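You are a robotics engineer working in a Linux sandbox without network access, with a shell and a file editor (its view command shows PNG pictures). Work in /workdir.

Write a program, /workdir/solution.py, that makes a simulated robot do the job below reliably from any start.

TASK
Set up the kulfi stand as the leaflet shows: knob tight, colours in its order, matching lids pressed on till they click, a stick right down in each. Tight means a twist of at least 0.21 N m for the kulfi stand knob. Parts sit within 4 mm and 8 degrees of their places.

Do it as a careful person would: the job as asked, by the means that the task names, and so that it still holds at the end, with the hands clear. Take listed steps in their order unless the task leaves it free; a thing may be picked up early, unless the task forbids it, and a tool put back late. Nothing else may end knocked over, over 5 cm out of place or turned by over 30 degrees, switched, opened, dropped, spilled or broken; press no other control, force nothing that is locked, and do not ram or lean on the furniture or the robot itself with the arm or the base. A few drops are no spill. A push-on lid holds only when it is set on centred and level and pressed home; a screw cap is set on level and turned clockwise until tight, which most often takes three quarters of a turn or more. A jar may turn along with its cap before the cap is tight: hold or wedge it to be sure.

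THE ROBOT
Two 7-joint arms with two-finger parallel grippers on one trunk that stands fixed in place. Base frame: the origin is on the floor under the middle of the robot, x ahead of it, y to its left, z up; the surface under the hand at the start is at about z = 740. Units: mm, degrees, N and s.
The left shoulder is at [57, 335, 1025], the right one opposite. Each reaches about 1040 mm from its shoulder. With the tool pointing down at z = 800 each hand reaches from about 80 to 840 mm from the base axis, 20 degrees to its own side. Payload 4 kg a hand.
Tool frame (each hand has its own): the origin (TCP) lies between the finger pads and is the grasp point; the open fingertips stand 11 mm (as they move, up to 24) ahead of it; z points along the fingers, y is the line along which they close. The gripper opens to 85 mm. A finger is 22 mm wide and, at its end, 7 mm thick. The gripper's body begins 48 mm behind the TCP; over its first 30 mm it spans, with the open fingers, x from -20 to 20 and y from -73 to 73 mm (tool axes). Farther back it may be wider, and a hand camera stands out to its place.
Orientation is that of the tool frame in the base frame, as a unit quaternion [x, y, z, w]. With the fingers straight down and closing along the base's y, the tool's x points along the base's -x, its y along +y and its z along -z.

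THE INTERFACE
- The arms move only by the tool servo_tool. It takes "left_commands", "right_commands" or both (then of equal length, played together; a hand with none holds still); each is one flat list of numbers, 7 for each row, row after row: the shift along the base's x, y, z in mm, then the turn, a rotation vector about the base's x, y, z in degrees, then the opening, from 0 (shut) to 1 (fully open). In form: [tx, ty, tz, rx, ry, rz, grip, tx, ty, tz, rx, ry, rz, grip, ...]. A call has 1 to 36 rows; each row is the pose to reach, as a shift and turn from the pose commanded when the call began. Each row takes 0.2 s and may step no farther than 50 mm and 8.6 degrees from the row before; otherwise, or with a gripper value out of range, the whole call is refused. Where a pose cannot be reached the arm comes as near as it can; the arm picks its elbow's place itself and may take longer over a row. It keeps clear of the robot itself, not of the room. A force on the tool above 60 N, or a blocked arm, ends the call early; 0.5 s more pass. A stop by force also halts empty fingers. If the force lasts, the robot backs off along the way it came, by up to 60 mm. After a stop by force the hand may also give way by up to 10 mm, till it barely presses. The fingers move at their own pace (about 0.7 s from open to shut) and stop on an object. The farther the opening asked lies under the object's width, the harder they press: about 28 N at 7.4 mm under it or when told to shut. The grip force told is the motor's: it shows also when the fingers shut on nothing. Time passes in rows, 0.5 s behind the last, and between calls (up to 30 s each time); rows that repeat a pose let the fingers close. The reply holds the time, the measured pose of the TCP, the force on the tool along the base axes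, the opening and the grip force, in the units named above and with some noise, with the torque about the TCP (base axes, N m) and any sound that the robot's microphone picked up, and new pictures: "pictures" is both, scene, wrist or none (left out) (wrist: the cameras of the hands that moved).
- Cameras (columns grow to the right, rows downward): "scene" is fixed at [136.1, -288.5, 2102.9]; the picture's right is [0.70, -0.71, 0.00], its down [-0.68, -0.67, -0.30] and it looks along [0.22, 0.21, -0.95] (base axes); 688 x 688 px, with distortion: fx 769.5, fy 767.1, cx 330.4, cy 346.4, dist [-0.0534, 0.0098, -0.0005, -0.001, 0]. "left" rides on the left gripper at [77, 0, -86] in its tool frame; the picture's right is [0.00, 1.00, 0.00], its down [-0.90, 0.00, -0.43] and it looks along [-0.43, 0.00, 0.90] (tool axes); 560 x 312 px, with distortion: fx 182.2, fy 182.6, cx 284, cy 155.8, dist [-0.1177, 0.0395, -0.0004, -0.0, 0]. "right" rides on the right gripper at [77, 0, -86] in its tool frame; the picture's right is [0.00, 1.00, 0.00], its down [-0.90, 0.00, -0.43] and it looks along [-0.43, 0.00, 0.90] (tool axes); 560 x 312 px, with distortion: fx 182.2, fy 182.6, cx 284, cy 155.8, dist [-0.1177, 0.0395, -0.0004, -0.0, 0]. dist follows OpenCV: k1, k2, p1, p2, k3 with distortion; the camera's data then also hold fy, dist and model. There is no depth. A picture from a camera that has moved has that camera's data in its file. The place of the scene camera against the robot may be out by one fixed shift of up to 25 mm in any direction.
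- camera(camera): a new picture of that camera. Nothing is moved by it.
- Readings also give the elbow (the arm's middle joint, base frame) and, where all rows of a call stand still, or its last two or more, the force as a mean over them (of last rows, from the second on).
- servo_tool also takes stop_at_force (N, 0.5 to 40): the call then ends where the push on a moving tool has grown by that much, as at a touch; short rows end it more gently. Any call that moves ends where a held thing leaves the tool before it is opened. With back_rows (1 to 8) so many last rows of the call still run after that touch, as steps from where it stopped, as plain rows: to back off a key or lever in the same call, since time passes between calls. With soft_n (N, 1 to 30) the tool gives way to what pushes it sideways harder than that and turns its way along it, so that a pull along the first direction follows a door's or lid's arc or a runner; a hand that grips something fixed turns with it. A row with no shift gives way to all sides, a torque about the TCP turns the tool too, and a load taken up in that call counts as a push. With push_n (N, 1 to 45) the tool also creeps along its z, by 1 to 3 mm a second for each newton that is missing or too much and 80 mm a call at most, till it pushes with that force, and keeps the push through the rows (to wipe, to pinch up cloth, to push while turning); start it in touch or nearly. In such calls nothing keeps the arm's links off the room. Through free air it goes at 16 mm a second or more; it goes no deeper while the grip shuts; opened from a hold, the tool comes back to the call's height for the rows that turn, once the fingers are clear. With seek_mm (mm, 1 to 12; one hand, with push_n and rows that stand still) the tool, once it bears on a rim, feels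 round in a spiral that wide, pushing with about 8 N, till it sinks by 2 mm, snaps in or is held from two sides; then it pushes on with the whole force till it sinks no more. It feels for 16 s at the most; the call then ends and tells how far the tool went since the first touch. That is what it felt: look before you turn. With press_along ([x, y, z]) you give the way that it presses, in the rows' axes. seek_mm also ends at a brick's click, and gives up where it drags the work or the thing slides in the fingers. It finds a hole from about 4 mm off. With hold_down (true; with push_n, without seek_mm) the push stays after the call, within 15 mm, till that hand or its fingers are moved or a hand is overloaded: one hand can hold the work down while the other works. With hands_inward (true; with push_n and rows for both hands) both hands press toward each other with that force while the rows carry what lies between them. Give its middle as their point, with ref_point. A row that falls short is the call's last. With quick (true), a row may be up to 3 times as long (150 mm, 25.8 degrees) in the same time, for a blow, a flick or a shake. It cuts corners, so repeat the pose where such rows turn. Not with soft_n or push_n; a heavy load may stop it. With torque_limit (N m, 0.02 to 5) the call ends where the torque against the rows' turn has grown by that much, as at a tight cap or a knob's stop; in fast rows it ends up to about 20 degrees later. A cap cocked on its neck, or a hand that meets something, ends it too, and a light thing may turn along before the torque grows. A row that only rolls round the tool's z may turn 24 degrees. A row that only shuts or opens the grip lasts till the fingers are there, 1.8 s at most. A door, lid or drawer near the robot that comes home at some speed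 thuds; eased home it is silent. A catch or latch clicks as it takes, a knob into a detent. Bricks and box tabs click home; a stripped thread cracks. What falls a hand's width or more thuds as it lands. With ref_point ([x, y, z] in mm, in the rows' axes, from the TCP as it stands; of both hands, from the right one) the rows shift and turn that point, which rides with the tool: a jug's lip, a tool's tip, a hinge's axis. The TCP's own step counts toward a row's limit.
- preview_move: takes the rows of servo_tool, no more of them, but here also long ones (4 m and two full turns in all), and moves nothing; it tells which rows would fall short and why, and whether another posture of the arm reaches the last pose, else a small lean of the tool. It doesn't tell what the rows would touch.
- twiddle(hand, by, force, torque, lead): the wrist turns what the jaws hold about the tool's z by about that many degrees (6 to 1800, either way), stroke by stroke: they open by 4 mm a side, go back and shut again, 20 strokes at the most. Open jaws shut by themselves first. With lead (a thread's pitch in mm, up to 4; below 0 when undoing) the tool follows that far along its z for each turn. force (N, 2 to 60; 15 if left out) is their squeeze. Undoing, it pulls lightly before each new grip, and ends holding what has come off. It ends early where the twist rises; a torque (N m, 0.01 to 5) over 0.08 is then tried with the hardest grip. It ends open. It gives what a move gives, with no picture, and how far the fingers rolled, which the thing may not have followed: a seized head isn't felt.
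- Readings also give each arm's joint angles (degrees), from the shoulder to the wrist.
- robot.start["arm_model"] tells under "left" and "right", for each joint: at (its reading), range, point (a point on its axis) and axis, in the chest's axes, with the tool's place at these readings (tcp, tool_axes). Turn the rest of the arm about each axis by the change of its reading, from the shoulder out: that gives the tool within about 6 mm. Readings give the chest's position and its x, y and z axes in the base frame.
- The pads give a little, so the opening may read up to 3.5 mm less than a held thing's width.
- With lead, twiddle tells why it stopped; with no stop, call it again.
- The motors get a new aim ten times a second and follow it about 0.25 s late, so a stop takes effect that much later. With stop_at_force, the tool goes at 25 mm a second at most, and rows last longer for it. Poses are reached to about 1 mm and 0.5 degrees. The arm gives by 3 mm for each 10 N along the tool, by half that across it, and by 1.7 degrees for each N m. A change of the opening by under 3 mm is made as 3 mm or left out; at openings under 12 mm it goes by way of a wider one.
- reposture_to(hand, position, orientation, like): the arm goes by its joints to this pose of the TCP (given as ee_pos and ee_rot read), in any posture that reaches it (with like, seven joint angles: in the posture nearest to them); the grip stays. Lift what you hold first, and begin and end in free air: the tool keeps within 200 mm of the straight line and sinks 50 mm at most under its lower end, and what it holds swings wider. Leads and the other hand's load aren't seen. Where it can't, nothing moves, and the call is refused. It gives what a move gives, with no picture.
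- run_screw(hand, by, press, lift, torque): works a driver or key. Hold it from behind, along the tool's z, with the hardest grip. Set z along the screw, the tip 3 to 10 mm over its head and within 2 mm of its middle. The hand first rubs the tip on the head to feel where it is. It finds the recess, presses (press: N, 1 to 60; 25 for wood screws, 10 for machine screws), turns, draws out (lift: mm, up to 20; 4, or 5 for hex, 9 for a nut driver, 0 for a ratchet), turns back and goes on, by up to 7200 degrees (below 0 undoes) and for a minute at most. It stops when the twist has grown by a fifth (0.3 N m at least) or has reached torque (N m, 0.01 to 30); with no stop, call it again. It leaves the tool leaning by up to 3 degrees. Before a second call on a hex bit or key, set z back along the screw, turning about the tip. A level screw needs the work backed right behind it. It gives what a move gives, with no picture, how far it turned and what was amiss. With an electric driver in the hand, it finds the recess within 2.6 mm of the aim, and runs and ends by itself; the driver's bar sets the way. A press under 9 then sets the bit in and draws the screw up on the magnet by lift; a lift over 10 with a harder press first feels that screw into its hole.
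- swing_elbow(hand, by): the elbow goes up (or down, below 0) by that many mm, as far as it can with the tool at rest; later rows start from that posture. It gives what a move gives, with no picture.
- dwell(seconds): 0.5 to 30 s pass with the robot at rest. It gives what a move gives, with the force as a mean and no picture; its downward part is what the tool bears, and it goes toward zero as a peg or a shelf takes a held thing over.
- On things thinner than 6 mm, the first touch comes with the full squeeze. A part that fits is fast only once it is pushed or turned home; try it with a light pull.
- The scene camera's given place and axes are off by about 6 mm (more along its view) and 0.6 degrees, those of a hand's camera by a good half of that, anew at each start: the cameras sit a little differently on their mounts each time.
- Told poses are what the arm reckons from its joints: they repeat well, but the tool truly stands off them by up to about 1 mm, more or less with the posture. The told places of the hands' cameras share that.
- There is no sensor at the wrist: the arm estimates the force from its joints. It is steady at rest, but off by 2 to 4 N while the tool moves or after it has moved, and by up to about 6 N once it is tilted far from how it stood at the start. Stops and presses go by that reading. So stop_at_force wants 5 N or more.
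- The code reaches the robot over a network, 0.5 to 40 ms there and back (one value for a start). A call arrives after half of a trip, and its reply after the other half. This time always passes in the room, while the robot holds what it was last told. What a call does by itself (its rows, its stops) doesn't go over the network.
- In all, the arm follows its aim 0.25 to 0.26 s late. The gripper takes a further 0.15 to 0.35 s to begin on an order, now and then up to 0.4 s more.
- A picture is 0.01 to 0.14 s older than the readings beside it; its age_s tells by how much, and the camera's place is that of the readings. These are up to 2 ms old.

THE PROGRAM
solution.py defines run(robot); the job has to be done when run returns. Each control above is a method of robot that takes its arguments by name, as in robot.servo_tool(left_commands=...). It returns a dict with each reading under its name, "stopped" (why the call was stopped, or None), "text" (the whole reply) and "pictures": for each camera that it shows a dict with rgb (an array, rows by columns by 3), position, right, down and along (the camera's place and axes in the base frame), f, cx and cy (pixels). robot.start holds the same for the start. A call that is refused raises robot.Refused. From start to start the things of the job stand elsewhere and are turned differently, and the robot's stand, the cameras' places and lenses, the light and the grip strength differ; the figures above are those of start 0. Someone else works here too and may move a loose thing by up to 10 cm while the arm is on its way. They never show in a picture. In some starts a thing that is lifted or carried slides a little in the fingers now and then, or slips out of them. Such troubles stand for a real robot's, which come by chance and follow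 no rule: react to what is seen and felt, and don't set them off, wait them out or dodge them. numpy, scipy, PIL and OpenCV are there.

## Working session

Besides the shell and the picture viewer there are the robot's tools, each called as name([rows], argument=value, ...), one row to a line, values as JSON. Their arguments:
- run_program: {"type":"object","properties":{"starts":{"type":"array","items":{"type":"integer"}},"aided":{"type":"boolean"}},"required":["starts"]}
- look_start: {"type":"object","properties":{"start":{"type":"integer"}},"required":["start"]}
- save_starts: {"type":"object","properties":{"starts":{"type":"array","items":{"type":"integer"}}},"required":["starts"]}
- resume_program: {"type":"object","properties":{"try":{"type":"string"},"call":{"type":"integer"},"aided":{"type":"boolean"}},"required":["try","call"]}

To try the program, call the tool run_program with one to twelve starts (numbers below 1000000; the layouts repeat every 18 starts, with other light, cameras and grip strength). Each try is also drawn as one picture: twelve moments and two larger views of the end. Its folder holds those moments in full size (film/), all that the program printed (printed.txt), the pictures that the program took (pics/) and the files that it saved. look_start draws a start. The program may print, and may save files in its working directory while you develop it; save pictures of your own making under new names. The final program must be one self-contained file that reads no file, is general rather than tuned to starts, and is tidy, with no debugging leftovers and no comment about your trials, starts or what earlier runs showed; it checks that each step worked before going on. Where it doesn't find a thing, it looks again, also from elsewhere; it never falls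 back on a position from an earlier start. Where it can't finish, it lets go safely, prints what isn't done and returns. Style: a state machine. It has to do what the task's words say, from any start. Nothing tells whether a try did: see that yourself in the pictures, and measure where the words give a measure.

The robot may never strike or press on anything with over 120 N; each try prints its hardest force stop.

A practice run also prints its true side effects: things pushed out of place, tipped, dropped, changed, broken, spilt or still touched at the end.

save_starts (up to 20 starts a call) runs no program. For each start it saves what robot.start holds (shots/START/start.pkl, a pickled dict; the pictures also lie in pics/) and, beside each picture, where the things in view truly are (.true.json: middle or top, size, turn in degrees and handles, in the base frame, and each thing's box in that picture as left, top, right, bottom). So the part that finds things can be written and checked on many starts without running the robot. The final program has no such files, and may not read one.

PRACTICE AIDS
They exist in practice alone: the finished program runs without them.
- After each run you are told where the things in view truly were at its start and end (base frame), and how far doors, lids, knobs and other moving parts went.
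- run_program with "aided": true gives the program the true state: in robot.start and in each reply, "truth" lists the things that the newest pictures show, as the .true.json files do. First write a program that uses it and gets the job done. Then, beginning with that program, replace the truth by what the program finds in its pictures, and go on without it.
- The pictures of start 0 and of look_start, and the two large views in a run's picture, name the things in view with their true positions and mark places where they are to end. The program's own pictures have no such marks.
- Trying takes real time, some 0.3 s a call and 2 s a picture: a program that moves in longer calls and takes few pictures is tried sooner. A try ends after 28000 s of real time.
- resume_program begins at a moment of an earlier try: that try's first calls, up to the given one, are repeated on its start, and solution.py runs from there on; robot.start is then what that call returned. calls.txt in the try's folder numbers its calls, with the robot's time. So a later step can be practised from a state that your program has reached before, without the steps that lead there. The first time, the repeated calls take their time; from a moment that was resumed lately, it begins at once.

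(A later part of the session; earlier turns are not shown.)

run_program(starts=[105,106,107,108,109,110,111,112,113,114,115,116], aided=false)

```text
start 105: the program ran to its end; ended at 1606 s after 967 calls; force stops 0; side effects: none; picture: runs/036_start105/film.png
truly, at the start (base frame, mm): kulfi stand middle [508.0, -21.0, 780.0], turned -88.0 degrees; holed kulfi plate middle [586.0, 237.0, 748.0], turned -63.0 degrees; filled kulfi mould middle [336.0, 133.0, 782.0], turned 145.0 degrees; kulfi stick middle [692.0, -196.0, 813.0], turned -113.0 degrees; filled kulfi mould middle [645.0, -24.0, 782.0], turned -51.0 degrees; kulfi stick middle [678.0, -234.0, 813.0], turned -113.0 degrees; filled kulfi mould middle [346.0, 44.0, 782.0], turned 38.0 degrees; kulfi stick middle [662.0, -270.0, 813.0], turned -113.0 degrees; filled kulfi mould middle [419.0, 298.0, 782.0], turned -92.0 degrees; kulfi stick middle [647.0, -308.0, 813.0], turned -113.0 degrees; filled kulfi mould middle [367.0, 377.0, 782.0], turned 19.0 degrees; kulfi stick middle [632.0, -345.0, 813.0], turned -113.0 degrees; filled kulfi mould middle [360.0, 233.0, 782.0], turned 178.0 degrees; kulfi stick middle [615.0, -381.0, 813.0], turned -113.0 degrees; kulfi stand knob middle [348.0, -44.0, 753.0], turned -109.0 degrees; kulfi mould lid middle [391.0, -408.0, 749.0], turned -168.0 degrees
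truly, at the end (base frame, mm): kulfi stand middle [509.0, -22.0, 780.0], turned -84.0 degrees; holed kulfi plate middle [509.0, -22.0, 800.0], turned -84.0 degrees; filled kulfi mould middle [515.0, -84.0, 790.0], turned 142.0 degrees; kulfi stick middle [515.0, -84.0, 829.0], turned -87.0 degrees; filled kulfi mould middle [565.0, -48.0, 790.0], turned -12.0 degrees; kulfi stick middle [559.0, 14.0, 829.0], turned -109.0 degrees; filled kulfi mould middle [559.0, 15.0, 790.0], turned 68.0 degrees; kulfi stick middle [564.0, -48.0, 829.0], turned -113.0 degrees; filled kulfi mould middle [503.0, 39.0, 790.0], turned -111.0 degrees; kulfi stick middle [503.0, 39.0, 829.0], turned -113.0 degrees; filled kulfi mould middle [452.0, 3.0, 790.0], turned -149.0 degrees; kulfi stick middle [459.0, -59.0, 829.0], turned 17.0 degrees; filled kulfi mould middle [459.0, -59.0, 790.0], turned 177.0 degrees; kulfi stick middle [452.0, 2.0, 829.0], turned -111.0 degrees; kulfi stand knob middle [509.0, -22.0, 821.0], turned -134.0 degrees; kulfi mould lid middle [515.0, -84.0, 833.0], turned -163.0 degrees
the knob is tight at 0.53 N m
FETCH: the mould slipped out of the fingers
PLACE: the mould slipped out of the fingers
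FETCH: the mould slipped out of the fingers
FETCH: the mould slipped out of the fingers
PLACE: the stick slipped out of the fingers
PLACE: the stick slipped out of the fingers
the kulfi stand is set up

start 106: the program ran to its end; ended at 884 s after 604 calls; force stops 0; side effects: none; picture: runs/036_start106/film.png
truly, at the start (base frame, mm): kulfi stand middle [540.0, -13.0, 780.0], turned -101.0 degrees; holed kulfi plate middle [618.0, 217.0, 748.0], turned 180.0 degrees; filled kulfi mould middle [344.0, 108.0, 782.0], turned 15.0 degrees; kulfi stick middle [628.0, -205.0, 813.0], turned -102.0 degrees; filled kulfi mould middle [373.0, 38.0, 782.0], turned 47.0 degrees; kulfi stick middle [622.0, -245.0, 813.0], turned -102.0 degrees; filled kulfi mould middle [345.0, 214.0, 782.0], turned -133.0 degrees; kulfi stick middle [612.0, -284.0, 813.0], turned -102.0 degrees; filled kulfi mould middle [467.0, 275.0, 782.0], turned -168.0 degrees; kulfi stick middle [605.0, -324.0, 813.0], turned -102.0 degrees; filled kulfi mould middle [453.0, 175.0, 782.0], turned 42.0 degrees; kulfi stick middle [597.0, -363.0, 813.0], turned -102.0 degrees; filled kulfi mould middle [377.0, 342.0, 782.0], turned 73.0 degrees; kulfi stick middle [587.0, -401.0, 813.0], turned -102.0 degrees; kulfi stand knob middle [296.0, 22.0, 753.0], turned -160.0 degrees; kulfi mould lid middle [370.0, -277.0, 749.0], turned -177.0 degrees
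truly, at the end (base frame, mm): kulfi stand middle [542.0, -13.0, 780.0], turned -102.0 degrees; holed kulfi plate middle [542.0, -13.0, 800.0], turned -102.0 degrees; filled kulfi mould middle [529.0, -73.0, 790.0], turned 41.0 degrees; kulfi stick middle [602.0, 8.0, 829.0], turned -104.0 degrees; filled kulfi mould middle [589.0, -54.0, 790.0], turned 44.0 degrees; kulfi stick middle [554.0, 48.0, 829.0], turned -99.0 degrees; filled kulfi mould middle [602.0, 7.0, 790.0], turned -101.0 degrees; kulfi stick middle [589.0, -55.0, 829.0], turned -104.0 degrees; filled kulfi mould middle [554.0, 48.0, 790.0], turned -168.0 degrees; kulfi stick middle [496.0, 29.0, 829.0], turned -102.0 degrees; filled kulfi mould middle [496.0, 29.0, 790.0], turned 43.0 degrees; kulfi stick middle [529.0, -73.0, 829.0], turned -102.0 degrees; filled kulfi mould middle [483.0, -32.0, 790.0], turned 3.0 degrees; kulfi stick middle [483.0, -31.0, 829.0], turned -102.0 degrees; kulfi stand knob middle [542.0, -13.0, 821.0], turned 174.0 degrees; kulfi mould lid middle [529.0, -73.0, 834.0], turned 147.0 degrees
the knob is tight at 0.35 N m
the kulfi stand is set up

start 107: the program ran to its end; ended at 804 s after 549 calls; force stops 0; side effects: none; picture: runs/036_start107/film.png
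truly, at the start (base frame, mm): kulfi stand middle [607.0, 52.0, 780.0], turned -83.0 degrees; holed kulfi plate middle [704.0, 328.0, 748.0], turned -36.0 degrees; filled kulfi mould middle [425.0, 195.0, 782.0], turned 9.0 degrees; kulfi stick middle [684.0, -118.0, 813.0], turned -87.0 degrees; filled kulfi mould middle [489.0, 413.0, 782.0], turned -58.0 degrees; kulfi stick middle [688.0, -158.0, 813.0], turned -87.0 degrees; filled kulfi mould middle [404.0, 337.0, 782.0], turned -61.0 degrees; kulfi stick middle [689.0, -197.0, 813.0], turned -87.0 degrees; filled kulfi mould middle [499.0, 336.0, 782.0], turned -102.0 degrees; kulfi stick middle [693.0, -238.0, 813.0], turned -87.0 degrees; filled kulfi mould middle [433.0, 265.0, 782.0], turned 17.0 degrees; kulfi stick middle [695.0, -278.0, 813.0], turned -87.0 degrees; filled kulfi mould middle [510.0, 194.0, 782.0], turned 126.0 degrees; kulfi stick middle [696.0, -317.0, 813.0], turned -87.0 degrees; kulfi stand knob middle [446.0, 107.0, 753.0], turned 147.0 degrees; kulfi mould lid middle [433.0, -293.0, 749.0], turned -115.0 degrees
truly, at the end (base frame, mm): kulfi stand middle [610.0, 51.0, 780.0], turned -85.0 degrees; holed kulfi plate middle [610.0, 51.0, 800.0], turned -25.0 degrees; filled kulfi mould middle [615.0, -10.0, 790.0], turned 7.0 degrees; kulfi stick middle [660.0, 86.0, 829.0], turned -69.0 degrees; filled kulfi mould middle [553.0, 77.0, 790.0], turned -9.0 degrees; kulfi stick middle [604.0, 112.0, 829.0], turned -78.0 degrees; filled kulfi mould middle [559.0, 15.0, 790.0], turned -61.0 degrees; kulfi stick middle [665.0, 24.0, 829.0], turned -88.0 degrees; filled kulfi mould middle [605.0, 113.0, 790.0], turned -131.0 degrees; kulfi stick middle [553.0, 77.0, 829.0],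 turned -88.0 degrees; filled kulfi mould middle [666.0, 25.0, 790.0], turned -4.0 degrees; kulfi stick middle [614.0, -10.0, 829.0], turned -89.0 degrees; filled kulfi mould middle [660.0, 87.0, 790.0], turned 136.0 degrees; kulfi stick middle [558.0, 15.0, 829.0], turned -86.0 degrees; kulfi stand knob middle [610.0, 51.0, 821.0], turned 121.0 degrees; kulfi mould lid middle [615.0, -10.0, 833.0], turned -27.0 degrees
the knob is tight at 0.39 N m
the kulfi stand is set up

start 108: the program ran to its end; ended at 1130 s after 704 calls; force stops 0; side effects: none; picture: runs/036_start108/film.png
truly, at the start (base frame, mm): kulfi stand middle [540.0, -43.0, 780.0], turned -93.0 degrees; holed kulfi plate middle [541.0, 195.0, 748.0], turned -96.0 degrees; filled kulfi mould middle [353.0, 32.0, 782.0], turned 2.0 degrees; kulfi stick middle [679.0, -265.0, 813.0], turned -118.0 degrees; filled kulfi mould middle [452.0, 352.0, 782.0], turned 150.0 degrees; kulfi stick middle [662.0, -302.0, 813.0], turned -118.0 degrees; filled kulfi mould middle [279.0, 263.0, 782.0], turned 107.0 degrees; kulfi stick middle [642.0, -336.0, 813.0], turned -118.0 degrees; filled kulfi mould middle [352.0, 271.0, 782.0], turned 136.0 degrees; kulfi stick middle [624.0, -372.0, 813.0], turned -118.0 degrees; filled kulfi mould middle [320.0, 168.0, 782.0], turned 44.0 degrees; kulfi stick middle [605.0, -408.0, 813.0], turned -118.0 degrees; filled kulfi mould middle [395.0, 140.0, 782.0], turned 69.0 degrees; kulfi stick middle [585.0, -442.0, 813.0], turned -118.0 degrees; kulfi stand knob middle [391.0, -119.0, 753.0], turned -119.0 degrees; kulfi mould lid middle [343.0, -427.0, 749.0], turned -40.0 degrees
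truly, at the end (base frame, mm): kulfi stand middle [554.0, -55.0, 780.0], turned -102.0 degrees; holed kulfi plate middle [555.0, -55.0, 800.0], turned -102.0 degrees; filled kulfi mould middle [542.0, -116.0, 790.0], turned -5.0 degrees; kulfi stick middle [613.0, -36.0, 829.0], turned -117.0 degrees; filled kulfi mould middle [508.0, -15.0, 790.0], turned 137.0 degrees; kulfi stick middle [566.0, 5.0, 829.0], turned -117.0 degrees; filled kulfi mould middle [496.0, -74.0, 790.0], turned 36.0 degrees; kulfi stick middle [601.0, -97.0, 829.0], turned -121.0 degrees; filled kulfi mould middle [567.0, 6.0, 790.0], turned 98.0 degrees; kulfi stick middle [508.0, -15.0, 829.0], turned -119.0 degrees; filled kulfi mould middle [601.0, -97.0, 790.0], turned -16.0 degrees; kulfi stick middle [542.0, -117.0, 829.0], turned -121.0 degrees; filled kulfi mould middle [614.0, -35.0, 790.0], turned 102.0 degrees; kulfi stick middle [495.0, -74.0, 829.0], turned -117.0 degrees; kulfi stand knob middle [554.0, -55.0, 821.0], turned -151.0 degrees; kulfi mould lid middle [542.0, -116.0, 833.0], turned -36.0 degrees
the knob is tight at 0.44 N m
PLACE: the lid slipped out of the fingers
the kulfi stand is set up

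start 109: the program ran to its end; ended at 780 s after 535 calls; force stops 0; side effects: none; picture: runs/036_start109/film.png
truly, at the start (base frame, mm): kulfi stand middle [576.0, 39.0, 780.0], turned -95.0 degrees; holed kulfi plate middle [674.0, 364.0, 748.0], turned 9.0 degrees; filled kulfi mould middle [487.0, 317.0, 782.0], turned -163.0 degrees; kulfi stick middle [720.0, -71.0, 813.0], turned -76.0 degrees; filled kulfi mould middle [779.0, 57.0, 782.0], turned -166.0 degrees; kulfi stick middle [732.0, -110.0, 813.0], turned -76.0 degrees; filled kulfi mould middle [420.0, 312.0, 782.0], turned -169.0 degrees; kulfi stick middle [740.0, -149.0, 813.0], turned -76.0 degrees; filled kulfi mould middle [440.0, 404.0, 782.0], turned -18.0 degrees; kulfi stick middle [752.0, -188.0, 813.0], turned -76.0 degrees; filled kulfi mould middle [521.0, 201.0, 782.0], turned -128.0 degrees; kulfi stick middle [761.0, -227.0, 813.0], turned -76.0 degrees; filled kulfi mould middle [434.0, 163.0, 782.0], turned -3.0 degrees; kulfi stick middle [769.0, -265.0, 813.0], turned -76.0 degrees; kulfi stand knob middle [408.0, -47.0, 753.0], turned -126.0 degrees; kulfi mould lid middle [448.0, -268.0, 749.0], turned -164.0 degrees
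truly, at the end (base frame, mm): kulfi stand middle [580.0, 38.0, 780.0], turned -102.0 degrees; holed kulfi plate middle [579.0, 38.0, 800.0], turned 17.0 degrees; filled kulfi mould middle [565.0, -22.0, 790.0], turned -172.0 degrees; kulfi stick middle [638.0, 56.0, 829.0], turned -77.0 degrees; filled kulfi mould middle [534.0, 80.0, 790.0], turned -103.0 degrees; kulfi stick middle [593.0, 99.0, 829.0], turned -77.0 degrees; filled kulfi mould middle [520.0, 20.0, 790.0], turned -168.0 degrees; kulfi stick middle [624.0, -5.0, 829.0], turned -78.0 degrees; filled kulfi mould middle [593.0, 99.0, 790.0], turned -79.0 degrees; kulfi stick middle [534.0, 79.0, 829.0], turned -75.0 degrees; filled kulfi mould middle [625.0, -4.0, 790.0], turned -160.0 degrees; kulfi stick middle [565.0, -22.0, 829.0], turned -75.0 degrees; filled kulfi mould middle [639.0, 56.0, 790.0], turned -2.0 degrees; kulfi stick middle [520.0, 20.0, 829.0], turned -75.0 degrees; kulfi stand knob middle [580.0, 38.0, 821.0], turned -162.0 degrees; kulfi mould lid middle [565.0, -22.0, 833.0], turned 155.0 degrees
the knob is tight at 0.42 N m
the kulfi stand is set up

start 110: the program ran to its end; ended at 997 s after 623 calls; force stops 0; side effects: none; picture: runs/036_start110/film.png
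truly, at the start (base frame, mm): kulfi stand middle [603.0, -18.0, 780.0], turned -90.0 degrees; holed kulfi plate middle [718.0, 204.0, 748.0], turned 176.0 degrees; filled kulfi mould middle [414.0, 174.0, 782.0], turned -176.0 degrees; kulfi stick middle [681.0, -160.0, 813.0], turned -72.0 degrees; filled kulfi mould middle [533.0, 205.0, 782.0], turned -89.0 degrees; kulfi stick middle [696.0, -198.0, 813.0], turned -72.0 degrees; filled kulfi mould middle [491.0, 385.0, 782.0], turned -24.0 degrees; kulfi stick middle [706.0, -236.0, 813.0], turned -72.0 degrees; filled kulfi mould middle [464.0, 72.0, 782.0], turned 143.0 degrees; kulfi stick middle [720.0, -274.0, 813.0], turned -72.0 degrees; filled kulfi mould middle [418.0, -80.0, 782.0], turned 93.0 degrees; kulfi stick middle [733.0, -312.0, 813.0], turned -72.0 degrees; filled kulfi mould middle [387.0, -215.0, 782.0], turned -147.0 degrees; kulfi stick middle [743.0, -350.0, 813.0], turned -72.0 degrees; kulfi stand knob middle [475.0, -99.0, 753.0], turned -80.0 degrees; kulfi mould lid middle [450.0, -313.0, 749.0], turned -73.0 degrees
truly, at the end (base frame, mm): kulfi stand middle [608.0, -18.0, 780.0], turned -91.0 degrees; holed kulfi plate middle [608.0, -18.0, 800.0], turned 149.0 degrees; filled kulfi mould middle [609.0, 44.0, 790.0], turned -158.0 degrees; kulfi stick middle [662.0, 11.0, 829.0], turned -63.0 degrees; filled kulfi mould middle [555.0, 15.0, 790.0], turned -89.0 degrees; kulfi stick middle [609.0, 44.0, 829.0], turned -57.0 degrees; filled kulfi mould middle [554.0, -48.0, 790.0], turned -95.0 degrees; kulfi stick middle [661.0, -51.0, 829.0], turned -49.0 degrees; filled kulfi mould middle [607.0, -79.0, 790.0], turned 143.0 degrees; kulfi stick middle [555.0, 15.0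, 829.0], turned -66.0 degrees; filled kulfi mould middle [661.0, -51.0, 790.0], turned 108.0 degrees; kulfi stick middle [606.0, -79.0, 829.0], turned -70.0 degrees; filled kulfi mould middle [662.0, 12.0, 790.0], turned 151.0 degrees; kulfi stick middle [554.0, -48.0, 829.0], turned -72.0 degrees; kulfi stand knob middle [608.0, -18.0, 821.0], turned -108.0 degrees; kulfi mould lid middle [609.0, 44.0, 833.0], turned 15.0 degrees
the knob is tight at 0.35 N m
FETCH: the mould slipped out of the fingers
the kulfi stand is set up

start 111: the program ran to its end; ended at 795 s after 544 calls; force stops 0; side effects: none; picture: runs/036_start111/film.png
truly, at the start (base frame, mm): kulfi stand middle [512.0, -76.0, 780.0], turned -92.0 degrees; holed kulfi plate middle [566.0, 153.0, 748.0], turned -75.0 degrees; filled kulfi mould middle [355.0, 80.0, 782.0], turned -106.0 degrees; kulfi stick middle [617.0, -269.0, 813.0], turned -86.0 degrees; filled kulfi mould middle [314.0, -60.0, 782.0], turned 16.0 degrees; kulfi stick middle [621.0, -309.0, 813.0], turned -86.0 degrees; filled kulfi mould middle [473.0, 308.0, 782.0], turned 93.0 degrees; kulfi stick middle [623.0, -349.0, 813.0], turned -86.0 degrees; filled kulfi mould middle [406.0, 164.0, 782.0], turned 86.0 degrees; kulfi stick middle [628.0, -389.0, 813.0], turned -86.0 degrees; filled kulfi mould middle [360.0, 285.0, 782.0], turned 90.0 degrees; kulfi stick middle [631.0, -429.0, 813.0], turned -86.0 degrees; filled kulfi mould middle [339.0, 181.0, 782.0], turned 96.0 degrees; kulfi stick middle [632.0, -468.0, 813.0], turned -86.0 degrees; kulfi stand knob middle [380.0, -175.0, 753.0], turned 11.0 degrees; kulfi mould lid middle [412.0, -453.0, 749.0], turned -14.0 degrees
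truly, at the end (base frame, mm): kulfi stand middle [515.0, -73.0, 780.0], turned -96.0 degrees; holed kulfi plate middle [515.0, -73.0, 800.0], turned -96.0 degrees; filled kulfi mould middle [508.0, -135.0, 790.0], turned -83.0 degrees; kulfi stick middle [572.0, -48.0, 829.0], turned -88.0 degrees; filled kulfi mould middle [565.0, -110.0, 790.0], turned 36.0 degrees; kulfi stick middle [521.0, -13.0, 829.0], turned -70.0 degrees; filled kulfi mould middle [572.0, -48.0, 790.0], turned 34.0 degrees; kulfi stick middle [564.0, -110.0, 829.0], turned -65.0 degrees; filled kulfi mould middle [521.0, -12.0, 790.0], turned 77.0 degrees; kulfi stick middle [465.0, -38.0, 829.0], turned -84.0 degrees; filled kulfi mould middle [465.0, -38.0, 790.0], turned 148.0 degrees; kulfi stick middle [508.0, -134.0, 829.0], turned -84.0 degrees; filled kulfi mould middle [459.0, -99.0, 790.0], turned 95.0 degrees; kulfi stick middle [459.0, -99.0, 829.0], turned -85.0 degrees; kulfi stand knob middle [515.0, -73.0, 821.0], turned -19.0 degrees; kulfi mould lid middle [508.0, -135.0, 833.0], turned 7.0 degrees
the knob is tight at 0.44 N m
the kulfi stand is set up

start 112: the program ran to its end; ended at 1011 s after 670 calls; force stops 0; side effects: none; picture: runs/036_start112/film.png
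truly, at the start (base frame, mm): kulfi stand middle [566.0, 57.0, 780.0], turned -84.0 degrees; holed kulfi plate middle [716.0, 323.0, 748.0], turned -38.0 degrees; filled kulfi mould middle [456.0, 209.0, 782.0], turned -80.0 degrees; kulfi stick middle [742.0, -158.0, 813.0], turned -122.0 degrees; filled kulfi mould middle [444.0, 273.0, 782.0], turned 86.0 degrees; kulfi stick middle [721.0, -193.0, 813.0], turned -122.0 degrees; filled kulfi mould middle [358.0, 373.0, 782.0], turned 147.0 degrees; kulfi stick middle [699.0, -225.0, 813.0], turned -122.0 degrees; filled kulfi mould middle [434.0, 417.0, 782.0], turned 85.0 degrees; kulfi stick middle [679.0, -261.0, 813.0], turned -122.0 degrees; filled kulfi mould middle [476.0, 346.0, 782.0], turned -22.0 degrees; kulfi stick middle [657.0, -294.0, 813.0], turned -122.0 degrees; filled kulfi mould middle [352.0, 41.0, 782.0], turned 93.0 degrees; kulfi stick middle [635.0, -327.0, 813.0], turned -122.0 degrees; kulfi stand knob middle [385.0, 101.0, 753.0], turned -20.0 degrees; kulfi mould lid middle [396.0, -304.0, 749.0], turned -110.0 degrees
truly, at the end (base frame, mm): kulfi stand middle [570.0, 59.0, 780.0], turned -90.0 degrees; holed kulfi plate middle [570.0, 59.0, 800.0], turned -31.0 degrees; filled kulfi mould middle [569.0, -4.0, 790.0], turned -79.0 degrees; kulfi stick middle [625.0, 90.0, 829.0], turned -124.0 degrees; filled kulfi mould middle [624.0, 27.0, 790.0], turned 85.0 degrees; kulfi stick middle [571.0, 120.0, 829.0], turned -122.0 degrees; filled kulfi mould middle [516.0, 29.0, 790.0], turned 76.0 degrees; kulfi stick middle [625.0, 27.0, 829.0], turned -106.0 degrees; filled kulfi mould middle [571.0, 120.0, 790.0], turned 85.0 degrees; kulfi stick middle [517.0, 89.0, 829.0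], turned -119.0 degrees; kulfi stick middle [569.0, -4.0, 829.0], turned -119.0 degrees; filled kulfi mould middle [625.0, 89.0, 790.0], turned 112.0 degrees; kulfi stick middle [516.0, 28.0, 829.0], turned -120.0 degrees; kulfi stand knob middle [570.0, 59.0, 821.0], turned -44.0 degrees; kulfi mould lid middle [569.0, -4.0, 833.0], turned -106.0 degrees; kulfi mould lid middle [624.0, 27.0, 833.0], turned 136.0 degrees
the knob is tight at 0.52 N m
PLACE: the mould slipped out of the fingers
FETCH: the mould could not be taken
the kulfi stand is set up

start 113: the program ran to its end; ended at 851 s after 585 calls; force stops 0; side effects: none; picture: runs/036_start113/film.png
truly, at the start (base frame, mm): kulfi stand middle [446.0, 80.0, 780.0], turned -91.0 degrees; holed kulfi plate middle [568.0, 344.0, 748.0], turned 172.0 degrees; filled kulfi mould middle [321.0, 328.0, 782.0], turned 3.0 degrees; kulfi stick middle [599.0, -1.0, 813.0], turned -81.0 degrees; filled kulfi mould middle [398.0, 469.0, 782.0], turned 118.0 degrees; kulfi stick middle [607.0, -41.0, 813.0], turned -81.0 degrees; filled kulfi mould middle [389.0, 353.0, 782.0], turned 88.0 degrees; kulfi stick middle [611.0, -80.0, 813.0], turned -81.0 degrees; filled kulfi mould middle [246.0, 326.0, 782.0], turned -90.0 degrees; kulfi stick middle [619.0, -120.0, 813.0], turned -81.0 degrees; filled kulfi mould middle [380.0, 241.0, 782.0], turned -56.0 degrees; kulfi stick middle [625.0, -159.0, 813.0], turned -81.0 degrees; filled kulfi mould middle [273.0, 188.0, 782.0], turned -136.0 degrees; kulfi stick middle [630.0, -199.0, 813.0], turned -81.0 degrees; kulfi stand knob middle [264.0, 117.0, 753.0], turned 157.0 degrees; kulfi mould lid middle [301.0, -275.0, 749.0],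 turned 122.0 degrees
truly, at the end (base frame, mm): kulfi stand middle [449.0, 79.0, 780.0], turned -93.0 degrees; holed kulfi plate middle [449.0, 79.0, 800.0], turned -153.0 degrees; filled kulfi mould middle [445.0, 17.0, 790.0], turned 1.0 degrees; kulfi stick middle [503.0, 107.0, 829.0], turned -84.0 degrees; filled kulfi mould middle [397.0, 113.0, 790.0], turned 47.0 degrees; kulfi stick middle [453.0, 141.0, 829.0], turned -85.0 degrees; filled kulfi mould middle [393.0, 51.0, 790.0], turned 87.0 degrees; kulfi stick middle [500.0, 44.0, 829.0], turned -85.0 degrees; filled kulfi mould middle [453.0, 141.0, 790.0], turned -93.0 degrees; kulfi stick middle [397.0, 113.0, 829.0], turned -84.0 degrees; filled kulfi mould middle [501.0, 45.0, 790.0], turned -59.0 degrees; kulfi stick middle [445.0, 17.0, 829.0], turned -81.0 degrees; filled kulfi mould middle [504.0, 107.0, 790.0], turned -165.0 degrees; kulfi stick middle [394.0, 51.0, 829.0], turned -81.0 degrees; kulfi stand knob middle [449.0, 79.0, 821.0], turned 123.0 degrees; kulfi mould lid middle [445.0, 17.0, 833.0], turned 89.0 degrees
the knob is tight at 0.66 N m
the kulfi stand is set up

start 114: the program ran to its end; ended at 766 s after 524 calls; force stops 0; side effects: none; picture: runs/036_start114/film.png
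truly, at the start (base frame, mm): kulfi stand middle [563.0, -75.0, 780.0], turned -94.0 degrees; holed kulfi plate middle [613.0, 225.0, 748.0], turned -136.0 degrees; filled kulfi mould middle [355.0, -76.0, 782.0], turned -96.0 degrees; kulfi stick middle [675.0, -220.0, 813.0], turned -74.0 degrees; filled kulfi mould middle [398.0, 149.0, 782.0], turned 69.0 degrees; kulfi stick middle [688.0, -258.0, 813.0], turned -74.0 degrees; filled kulfi mould middle [378.0, 235.0, 782.0], turned -11.0 degrees; kulfi stick middle [697.0, -297.0, 813.0], turned -74.0 degrees; filled kulfi mould middle [444.0, 217.0, 782.0], turned -90.0 degrees; kulfi stick middle [709.0, -335.0, 813.0], turned -74.0 degrees; filled kulfi mould middle [415.0, 51.0, 782.0], turned -109.0 degrees; kulfi stick middle [720.0, -374.0, 813.0], turned -74.0 degrees; filled kulfi mould middle [569.0, 59.0, 782.0], turned -89.0 degrees; kulfi stick middle [729.0, -412.0, 813.0], turned -74.0 degrees; kulfi stand knob middle [420.0, -93.0, 753.0], turned -143.0 degrees; kulfi mould lid middle [398.0, -400.0, 749.0], turned 105.0 degrees
truly, at the end (base frame, mm): kulfi stand middle [564.0, -72.0, 780.0], turned -93.0 degrees; holed kulfi plate middle [564.0, -72.0, 800.0], turned -152.0 degrees; filled kulfi mould middle [561.0, -134.0, 790.0], turned -97.0 degrees; kulfi stick middle [618.0, -44.0, 829.0], turned -63.0 degrees; filled kulfi mould middle [512.0, -39.0, 790.0], turned 41.0 degrees; kulfi stick middle [615.0, -106.0, 829.0], turned -73.0 degrees; filled kulfi mould middle [510.0, -102.0, 790.0], turned -51.0 degrees; kulfi stick middle [566.0, -10.0, 829.0], turned -73.0 degrees; filled kulfi mould middle [567.0, -10.0, 790.0], turned -127.0 degrees; kulfi stick middle [560.0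, -134.0, 829.0], turned -74.0 degrees; filled kulfi mould middle [616.0, -106.0, 790.0], turned -98.0 degrees; kulfi stick middle [512.0, -39.0, 829.0], turned -75.0 degrees; filled kulfi mould middle [619.0, -44.0, 790.0], turned -90.0 degrees; kulfi stick middle [510.0, -102.0, 829.0], turned -76.0 degrees; kulfi stand knob middle [564.0, -72.0, 821.0], turned -168.0 degrees; kulfi mould lid middle [561.0, -134.0, 833.0], turned 115.0 degrees
the knob is tight at 0.69 N m
the kulfi stand is set up

start 115: the program ran to its end; ended at 813 s after 560 calls; force stops 0; side effects: none; picture: runs/036_start115/film.png
truly, at the start (base frame, mm): kulfi stand middle [625.0, 29.0, 780.0], turned -91.0 degrees; holed kulfi plate middle [699.0, 335.0, 748.0], turned 84.0 degrees; filled kulfi mould middle [408.0, 106.0, 782.0], turned 22.0 degrees; kulfi stick middle [697.0, -132.0, 813.0], turned -61.0 degrees; filled kulfi mould middle [564.0, 413.0, 782.0], turned -180.0 degrees; kulfi stick middle [718.0, -167.0, 813.0], turned -61.0 degrees; filled kulfi mould middle [431.0, 184.0, 782.0], turned -113.0 degrees; kulfi stick middle [736.0, -202.0, 813.0], turned -61.0 degrees; filled kulfi mould middle [431.0, 340.0, 782.0], turned 163.0 degrees; kulfi stick middle [757.0, -237.0, 813.0], turned -61.0 degrees; filled kulfi mould middle [440.0, 269.0, 782.0], turned 39.0 degrees; kulfi stick middle [776.0, -272.0, 813.0], turned -61.0 degrees; filled kulfi mould middle [573.0, 170.0, 782.0], turned -83.0 degrees; kulfi stick middle [794.0, -307.0, 813.0], turned -61.0 degrees; kulfi stand knob middle [420.0, -4.0, 753.0], turned 107.0 degrees; kulfi mould lid middle [484.0, -274.0, 749.0], turned -58.0 degrees
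truly, at the end (base frame, mm): kulfi stand middle [628.0, 29.0, 780.0], turned -93.0 degrees; holed kulfi plate middle [628.0, 28.0, 800.0], turned 87.0 degrees; filled kulfi mould middle [625.0, -33.0, 790.0], turned 54.0 degrees; kulfi stick middle [683.0, 56.0, 829.0], turned -60.0 degrees; filled kulfi mould middle [576.0, 62.0, 790.0], turned -141.0 degrees; kulfi stick middle [630.0, 90.0, 829.0], turned -50.0 degrees; filled kulfi mould middle [573.0, 0.0, 790.0], turned -156.0 degrees; kulfi stick middle [679.0, -6.0, 829.0], turned -60.0 degrees; filled kulfi mould middle [630.0, 90.0, 790.0], turned 164.0 degrees; kulfi stick middle [576.0, 62.0, 829.0], turned -61.0 degrees; filled kulfi mould middle [680.0, -5.0, 790.0], turned 20.0 degrees; kulfi stick middle [624.0, -33.0, 829.0], turned -61.0 degrees; filled kulfi mould middle [684.0, 56.0, 790.0], turned -83.0 degrees; kulfi stick middle [572.0, -1.0, 829.0], turned -62.0 degrees; kulfi stand knob middle [628.0, 29.0, 821.0], turned 84.0 degrees; kulfi mould lid middle [625.0, -33.0, 833.0], turned 17.0 degrees
the knob is tight at 0.30 N m
the kulfi stand is set up

start 116: the program ran to its end; ended at 1184 s after 751 calls; force stops 0; side effects: none; picture: runs/036_start116/film.png
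truly, at the start (base frame, mm): kulfi stand middle [620.0, -20.0, 780.0], turned -90.0 degrees; holed kulfi plate middle [701.0, 201.0, 748.0], turned -100.0 degrees; filled kulfi mould middle [462.0, 66.0, 782.0], turned -111.0 degrees; kulfi stick middle [727.0, -224.0, 813.0], turned -100.0 degrees; filled kulfi mould middle [440.0, 377.0, 782.0], turned -133.0 degrees; kulfi stick middle [722.0, -264.0, 813.0], turned -100.0 degrees; filled kulfi mould middle [468.0, 263.0, 782.0], turned 5.0 degrees; kulfi stick middle [714.0, -303.0, 813.0], turned -100.0 degrees; filled kulfi mould middle [555.0, 401.0, 782.0], turned -20.0 degrees; kulfi stick middle [709.0, -343.0, 813.0], turned -100.0 degrees; filled kulfi mould middle [473.0, -18.0, 782.0], turned 103.0 degrees; kulfi stick middle [702.0, -382.0, 813.0], turned -100.0 degrees; filled kulfi mould middle [446.0, 187.0, 782.0], turned 82.0 degrees; kulfi stick middle [694.0, -421.0, 813.0], turned -100.0 degrees; kulfi stand knob middle [407.0, -31.0, 753.0], turned -86.0 degrees; kulfi mould lid middle [423.0, -366.0, 749.0], turned 15.0 degrees
truly, at the end (base frame, mm): kulfi stand middle [622.0, -18.0, 780.0], turned -99.0 degrees; holed kulfi plate middle [622.0, -18.0, 800.0], turned -99.0 degrees; filled kulfi mould middle [612.0, -79.0, 790.0], turned -110.0 degrees; kulfi stick middle [680.0, 3.0, 829.0], turned -91.0 degrees; filled kulfi mould middle [573.0, 21.0, 790.0], turned -132.0 degrees; kulfi stick middle [632.0, 43.0, 829.0], turned -72.0 degrees; filled kulfi mould middle [564.0, -41.0, 790.0], turned 135.0 degrees; kulfi stick middle [670.0, -58.0, 829.0], turned -102.0 degrees; filled kulfi mould middle [632.0, 44.0, 790.0], turned -43.0 degrees; kulfi stick middle [574.0, 21.0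, 829.0], turned -102.0 degrees; filled kulfi mould middle [670.0, -58.0, 790.0], turned 74.0 degrees; kulfi stick middle [611.0, -79.0, 829.0], turned -103.0 degrees; filled kulfi mould middle [680.0, 4.0, 790.0], turned 72.0 degrees; kulfi stick middle [565.0, -41.0, 829.0], turned -100.0 degrees; kulfi stand knob middle [622.0, -18.0, 821.0], turned -124.0 degrees; kulfi mould lid middle [612.0, -79.0, 833.0], turned 6.0 degrees
the knob is tight at 0.43 N m
FETCH: the mould slipped out of the fingers
FETCH: the mould slipped out of the fingers
FETCH: the mould slipped out of the fingers
the kulfi stand is set up
```

```bash
cd /workdir/dev; python chk.py /tmp/o1.png 036_start105,509,-22 036_start106,542,-13 036_start107,610,51 036_start108,554,-55 036_start109,580,38 036_start110,608,-18; python chk.py /tmp/o2.png 036_start111,515,-73 036_start112,570,59 036_start113,449,79 036_start114,564,-72 036_start115,628,29 036_start116,622,-18; cmp ../solution.py old/final_c.py && cmp ../solution.py ../runs/036_start116/solution.py && echo same; cat ../runs/036_start*/printed.txt | grep -c slipped
```

```text
same
12
```

View /tmp/o1.png

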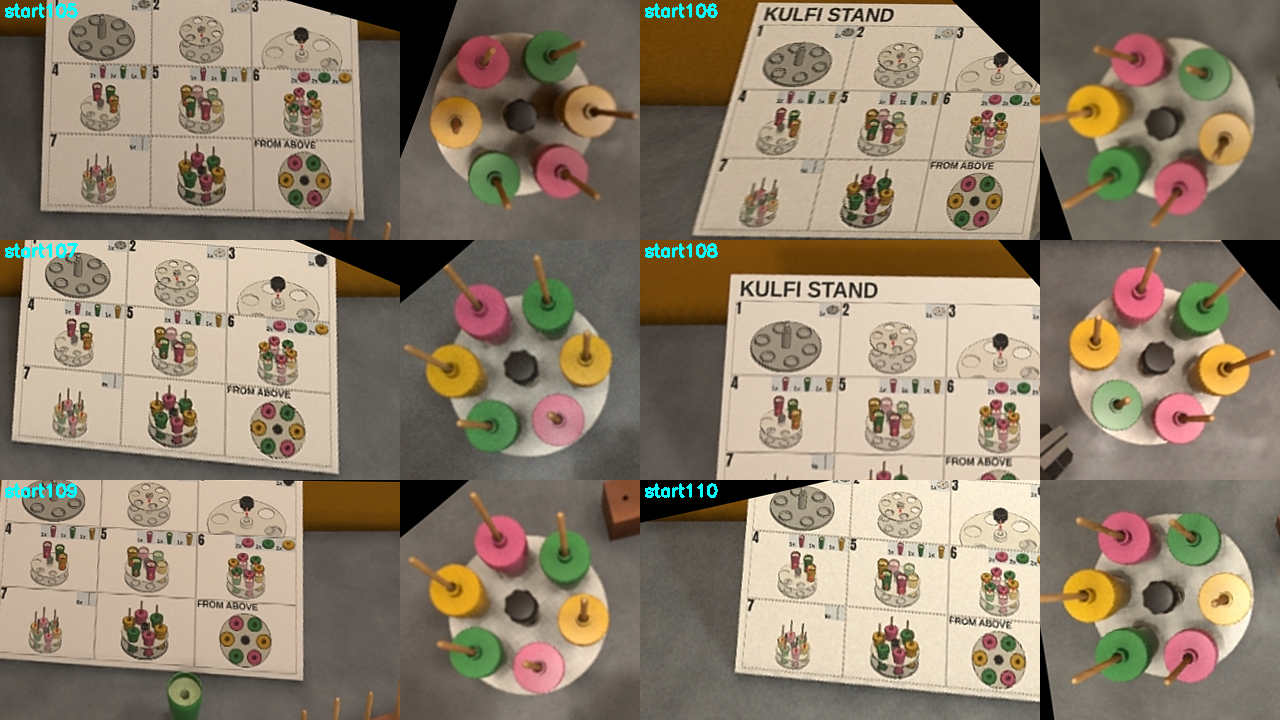

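View /tmp/o2.png

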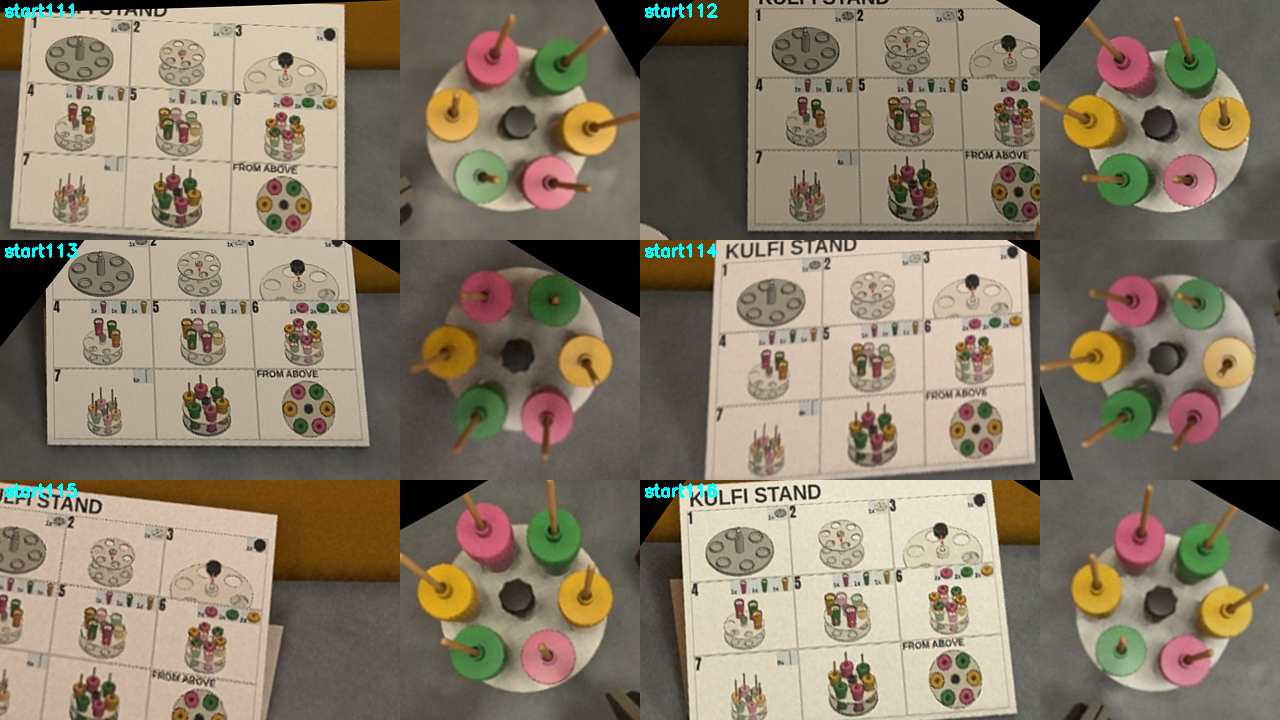

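View /workdir/runs/036_start108/film.png

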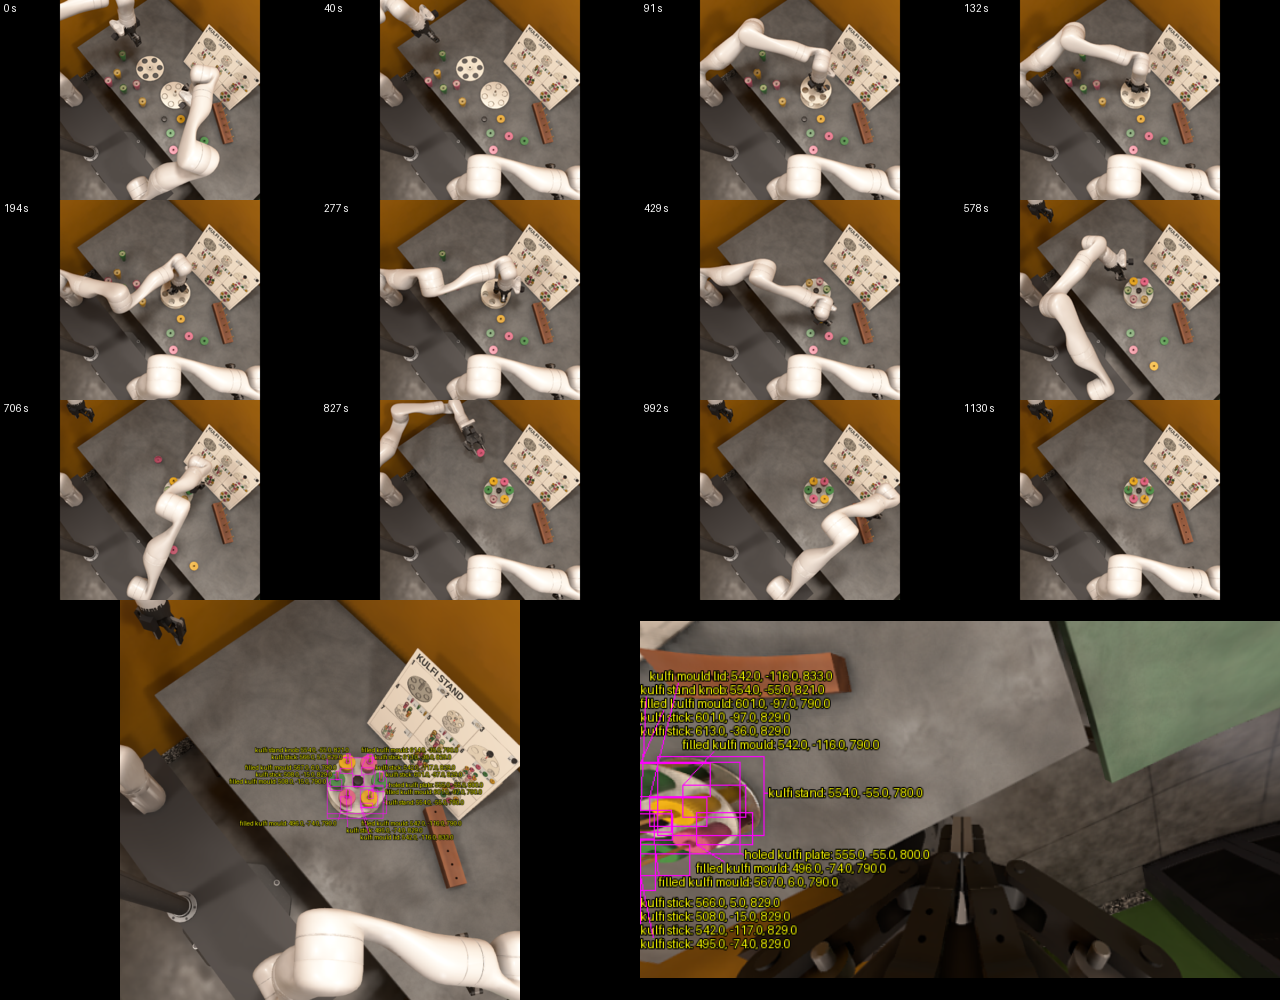

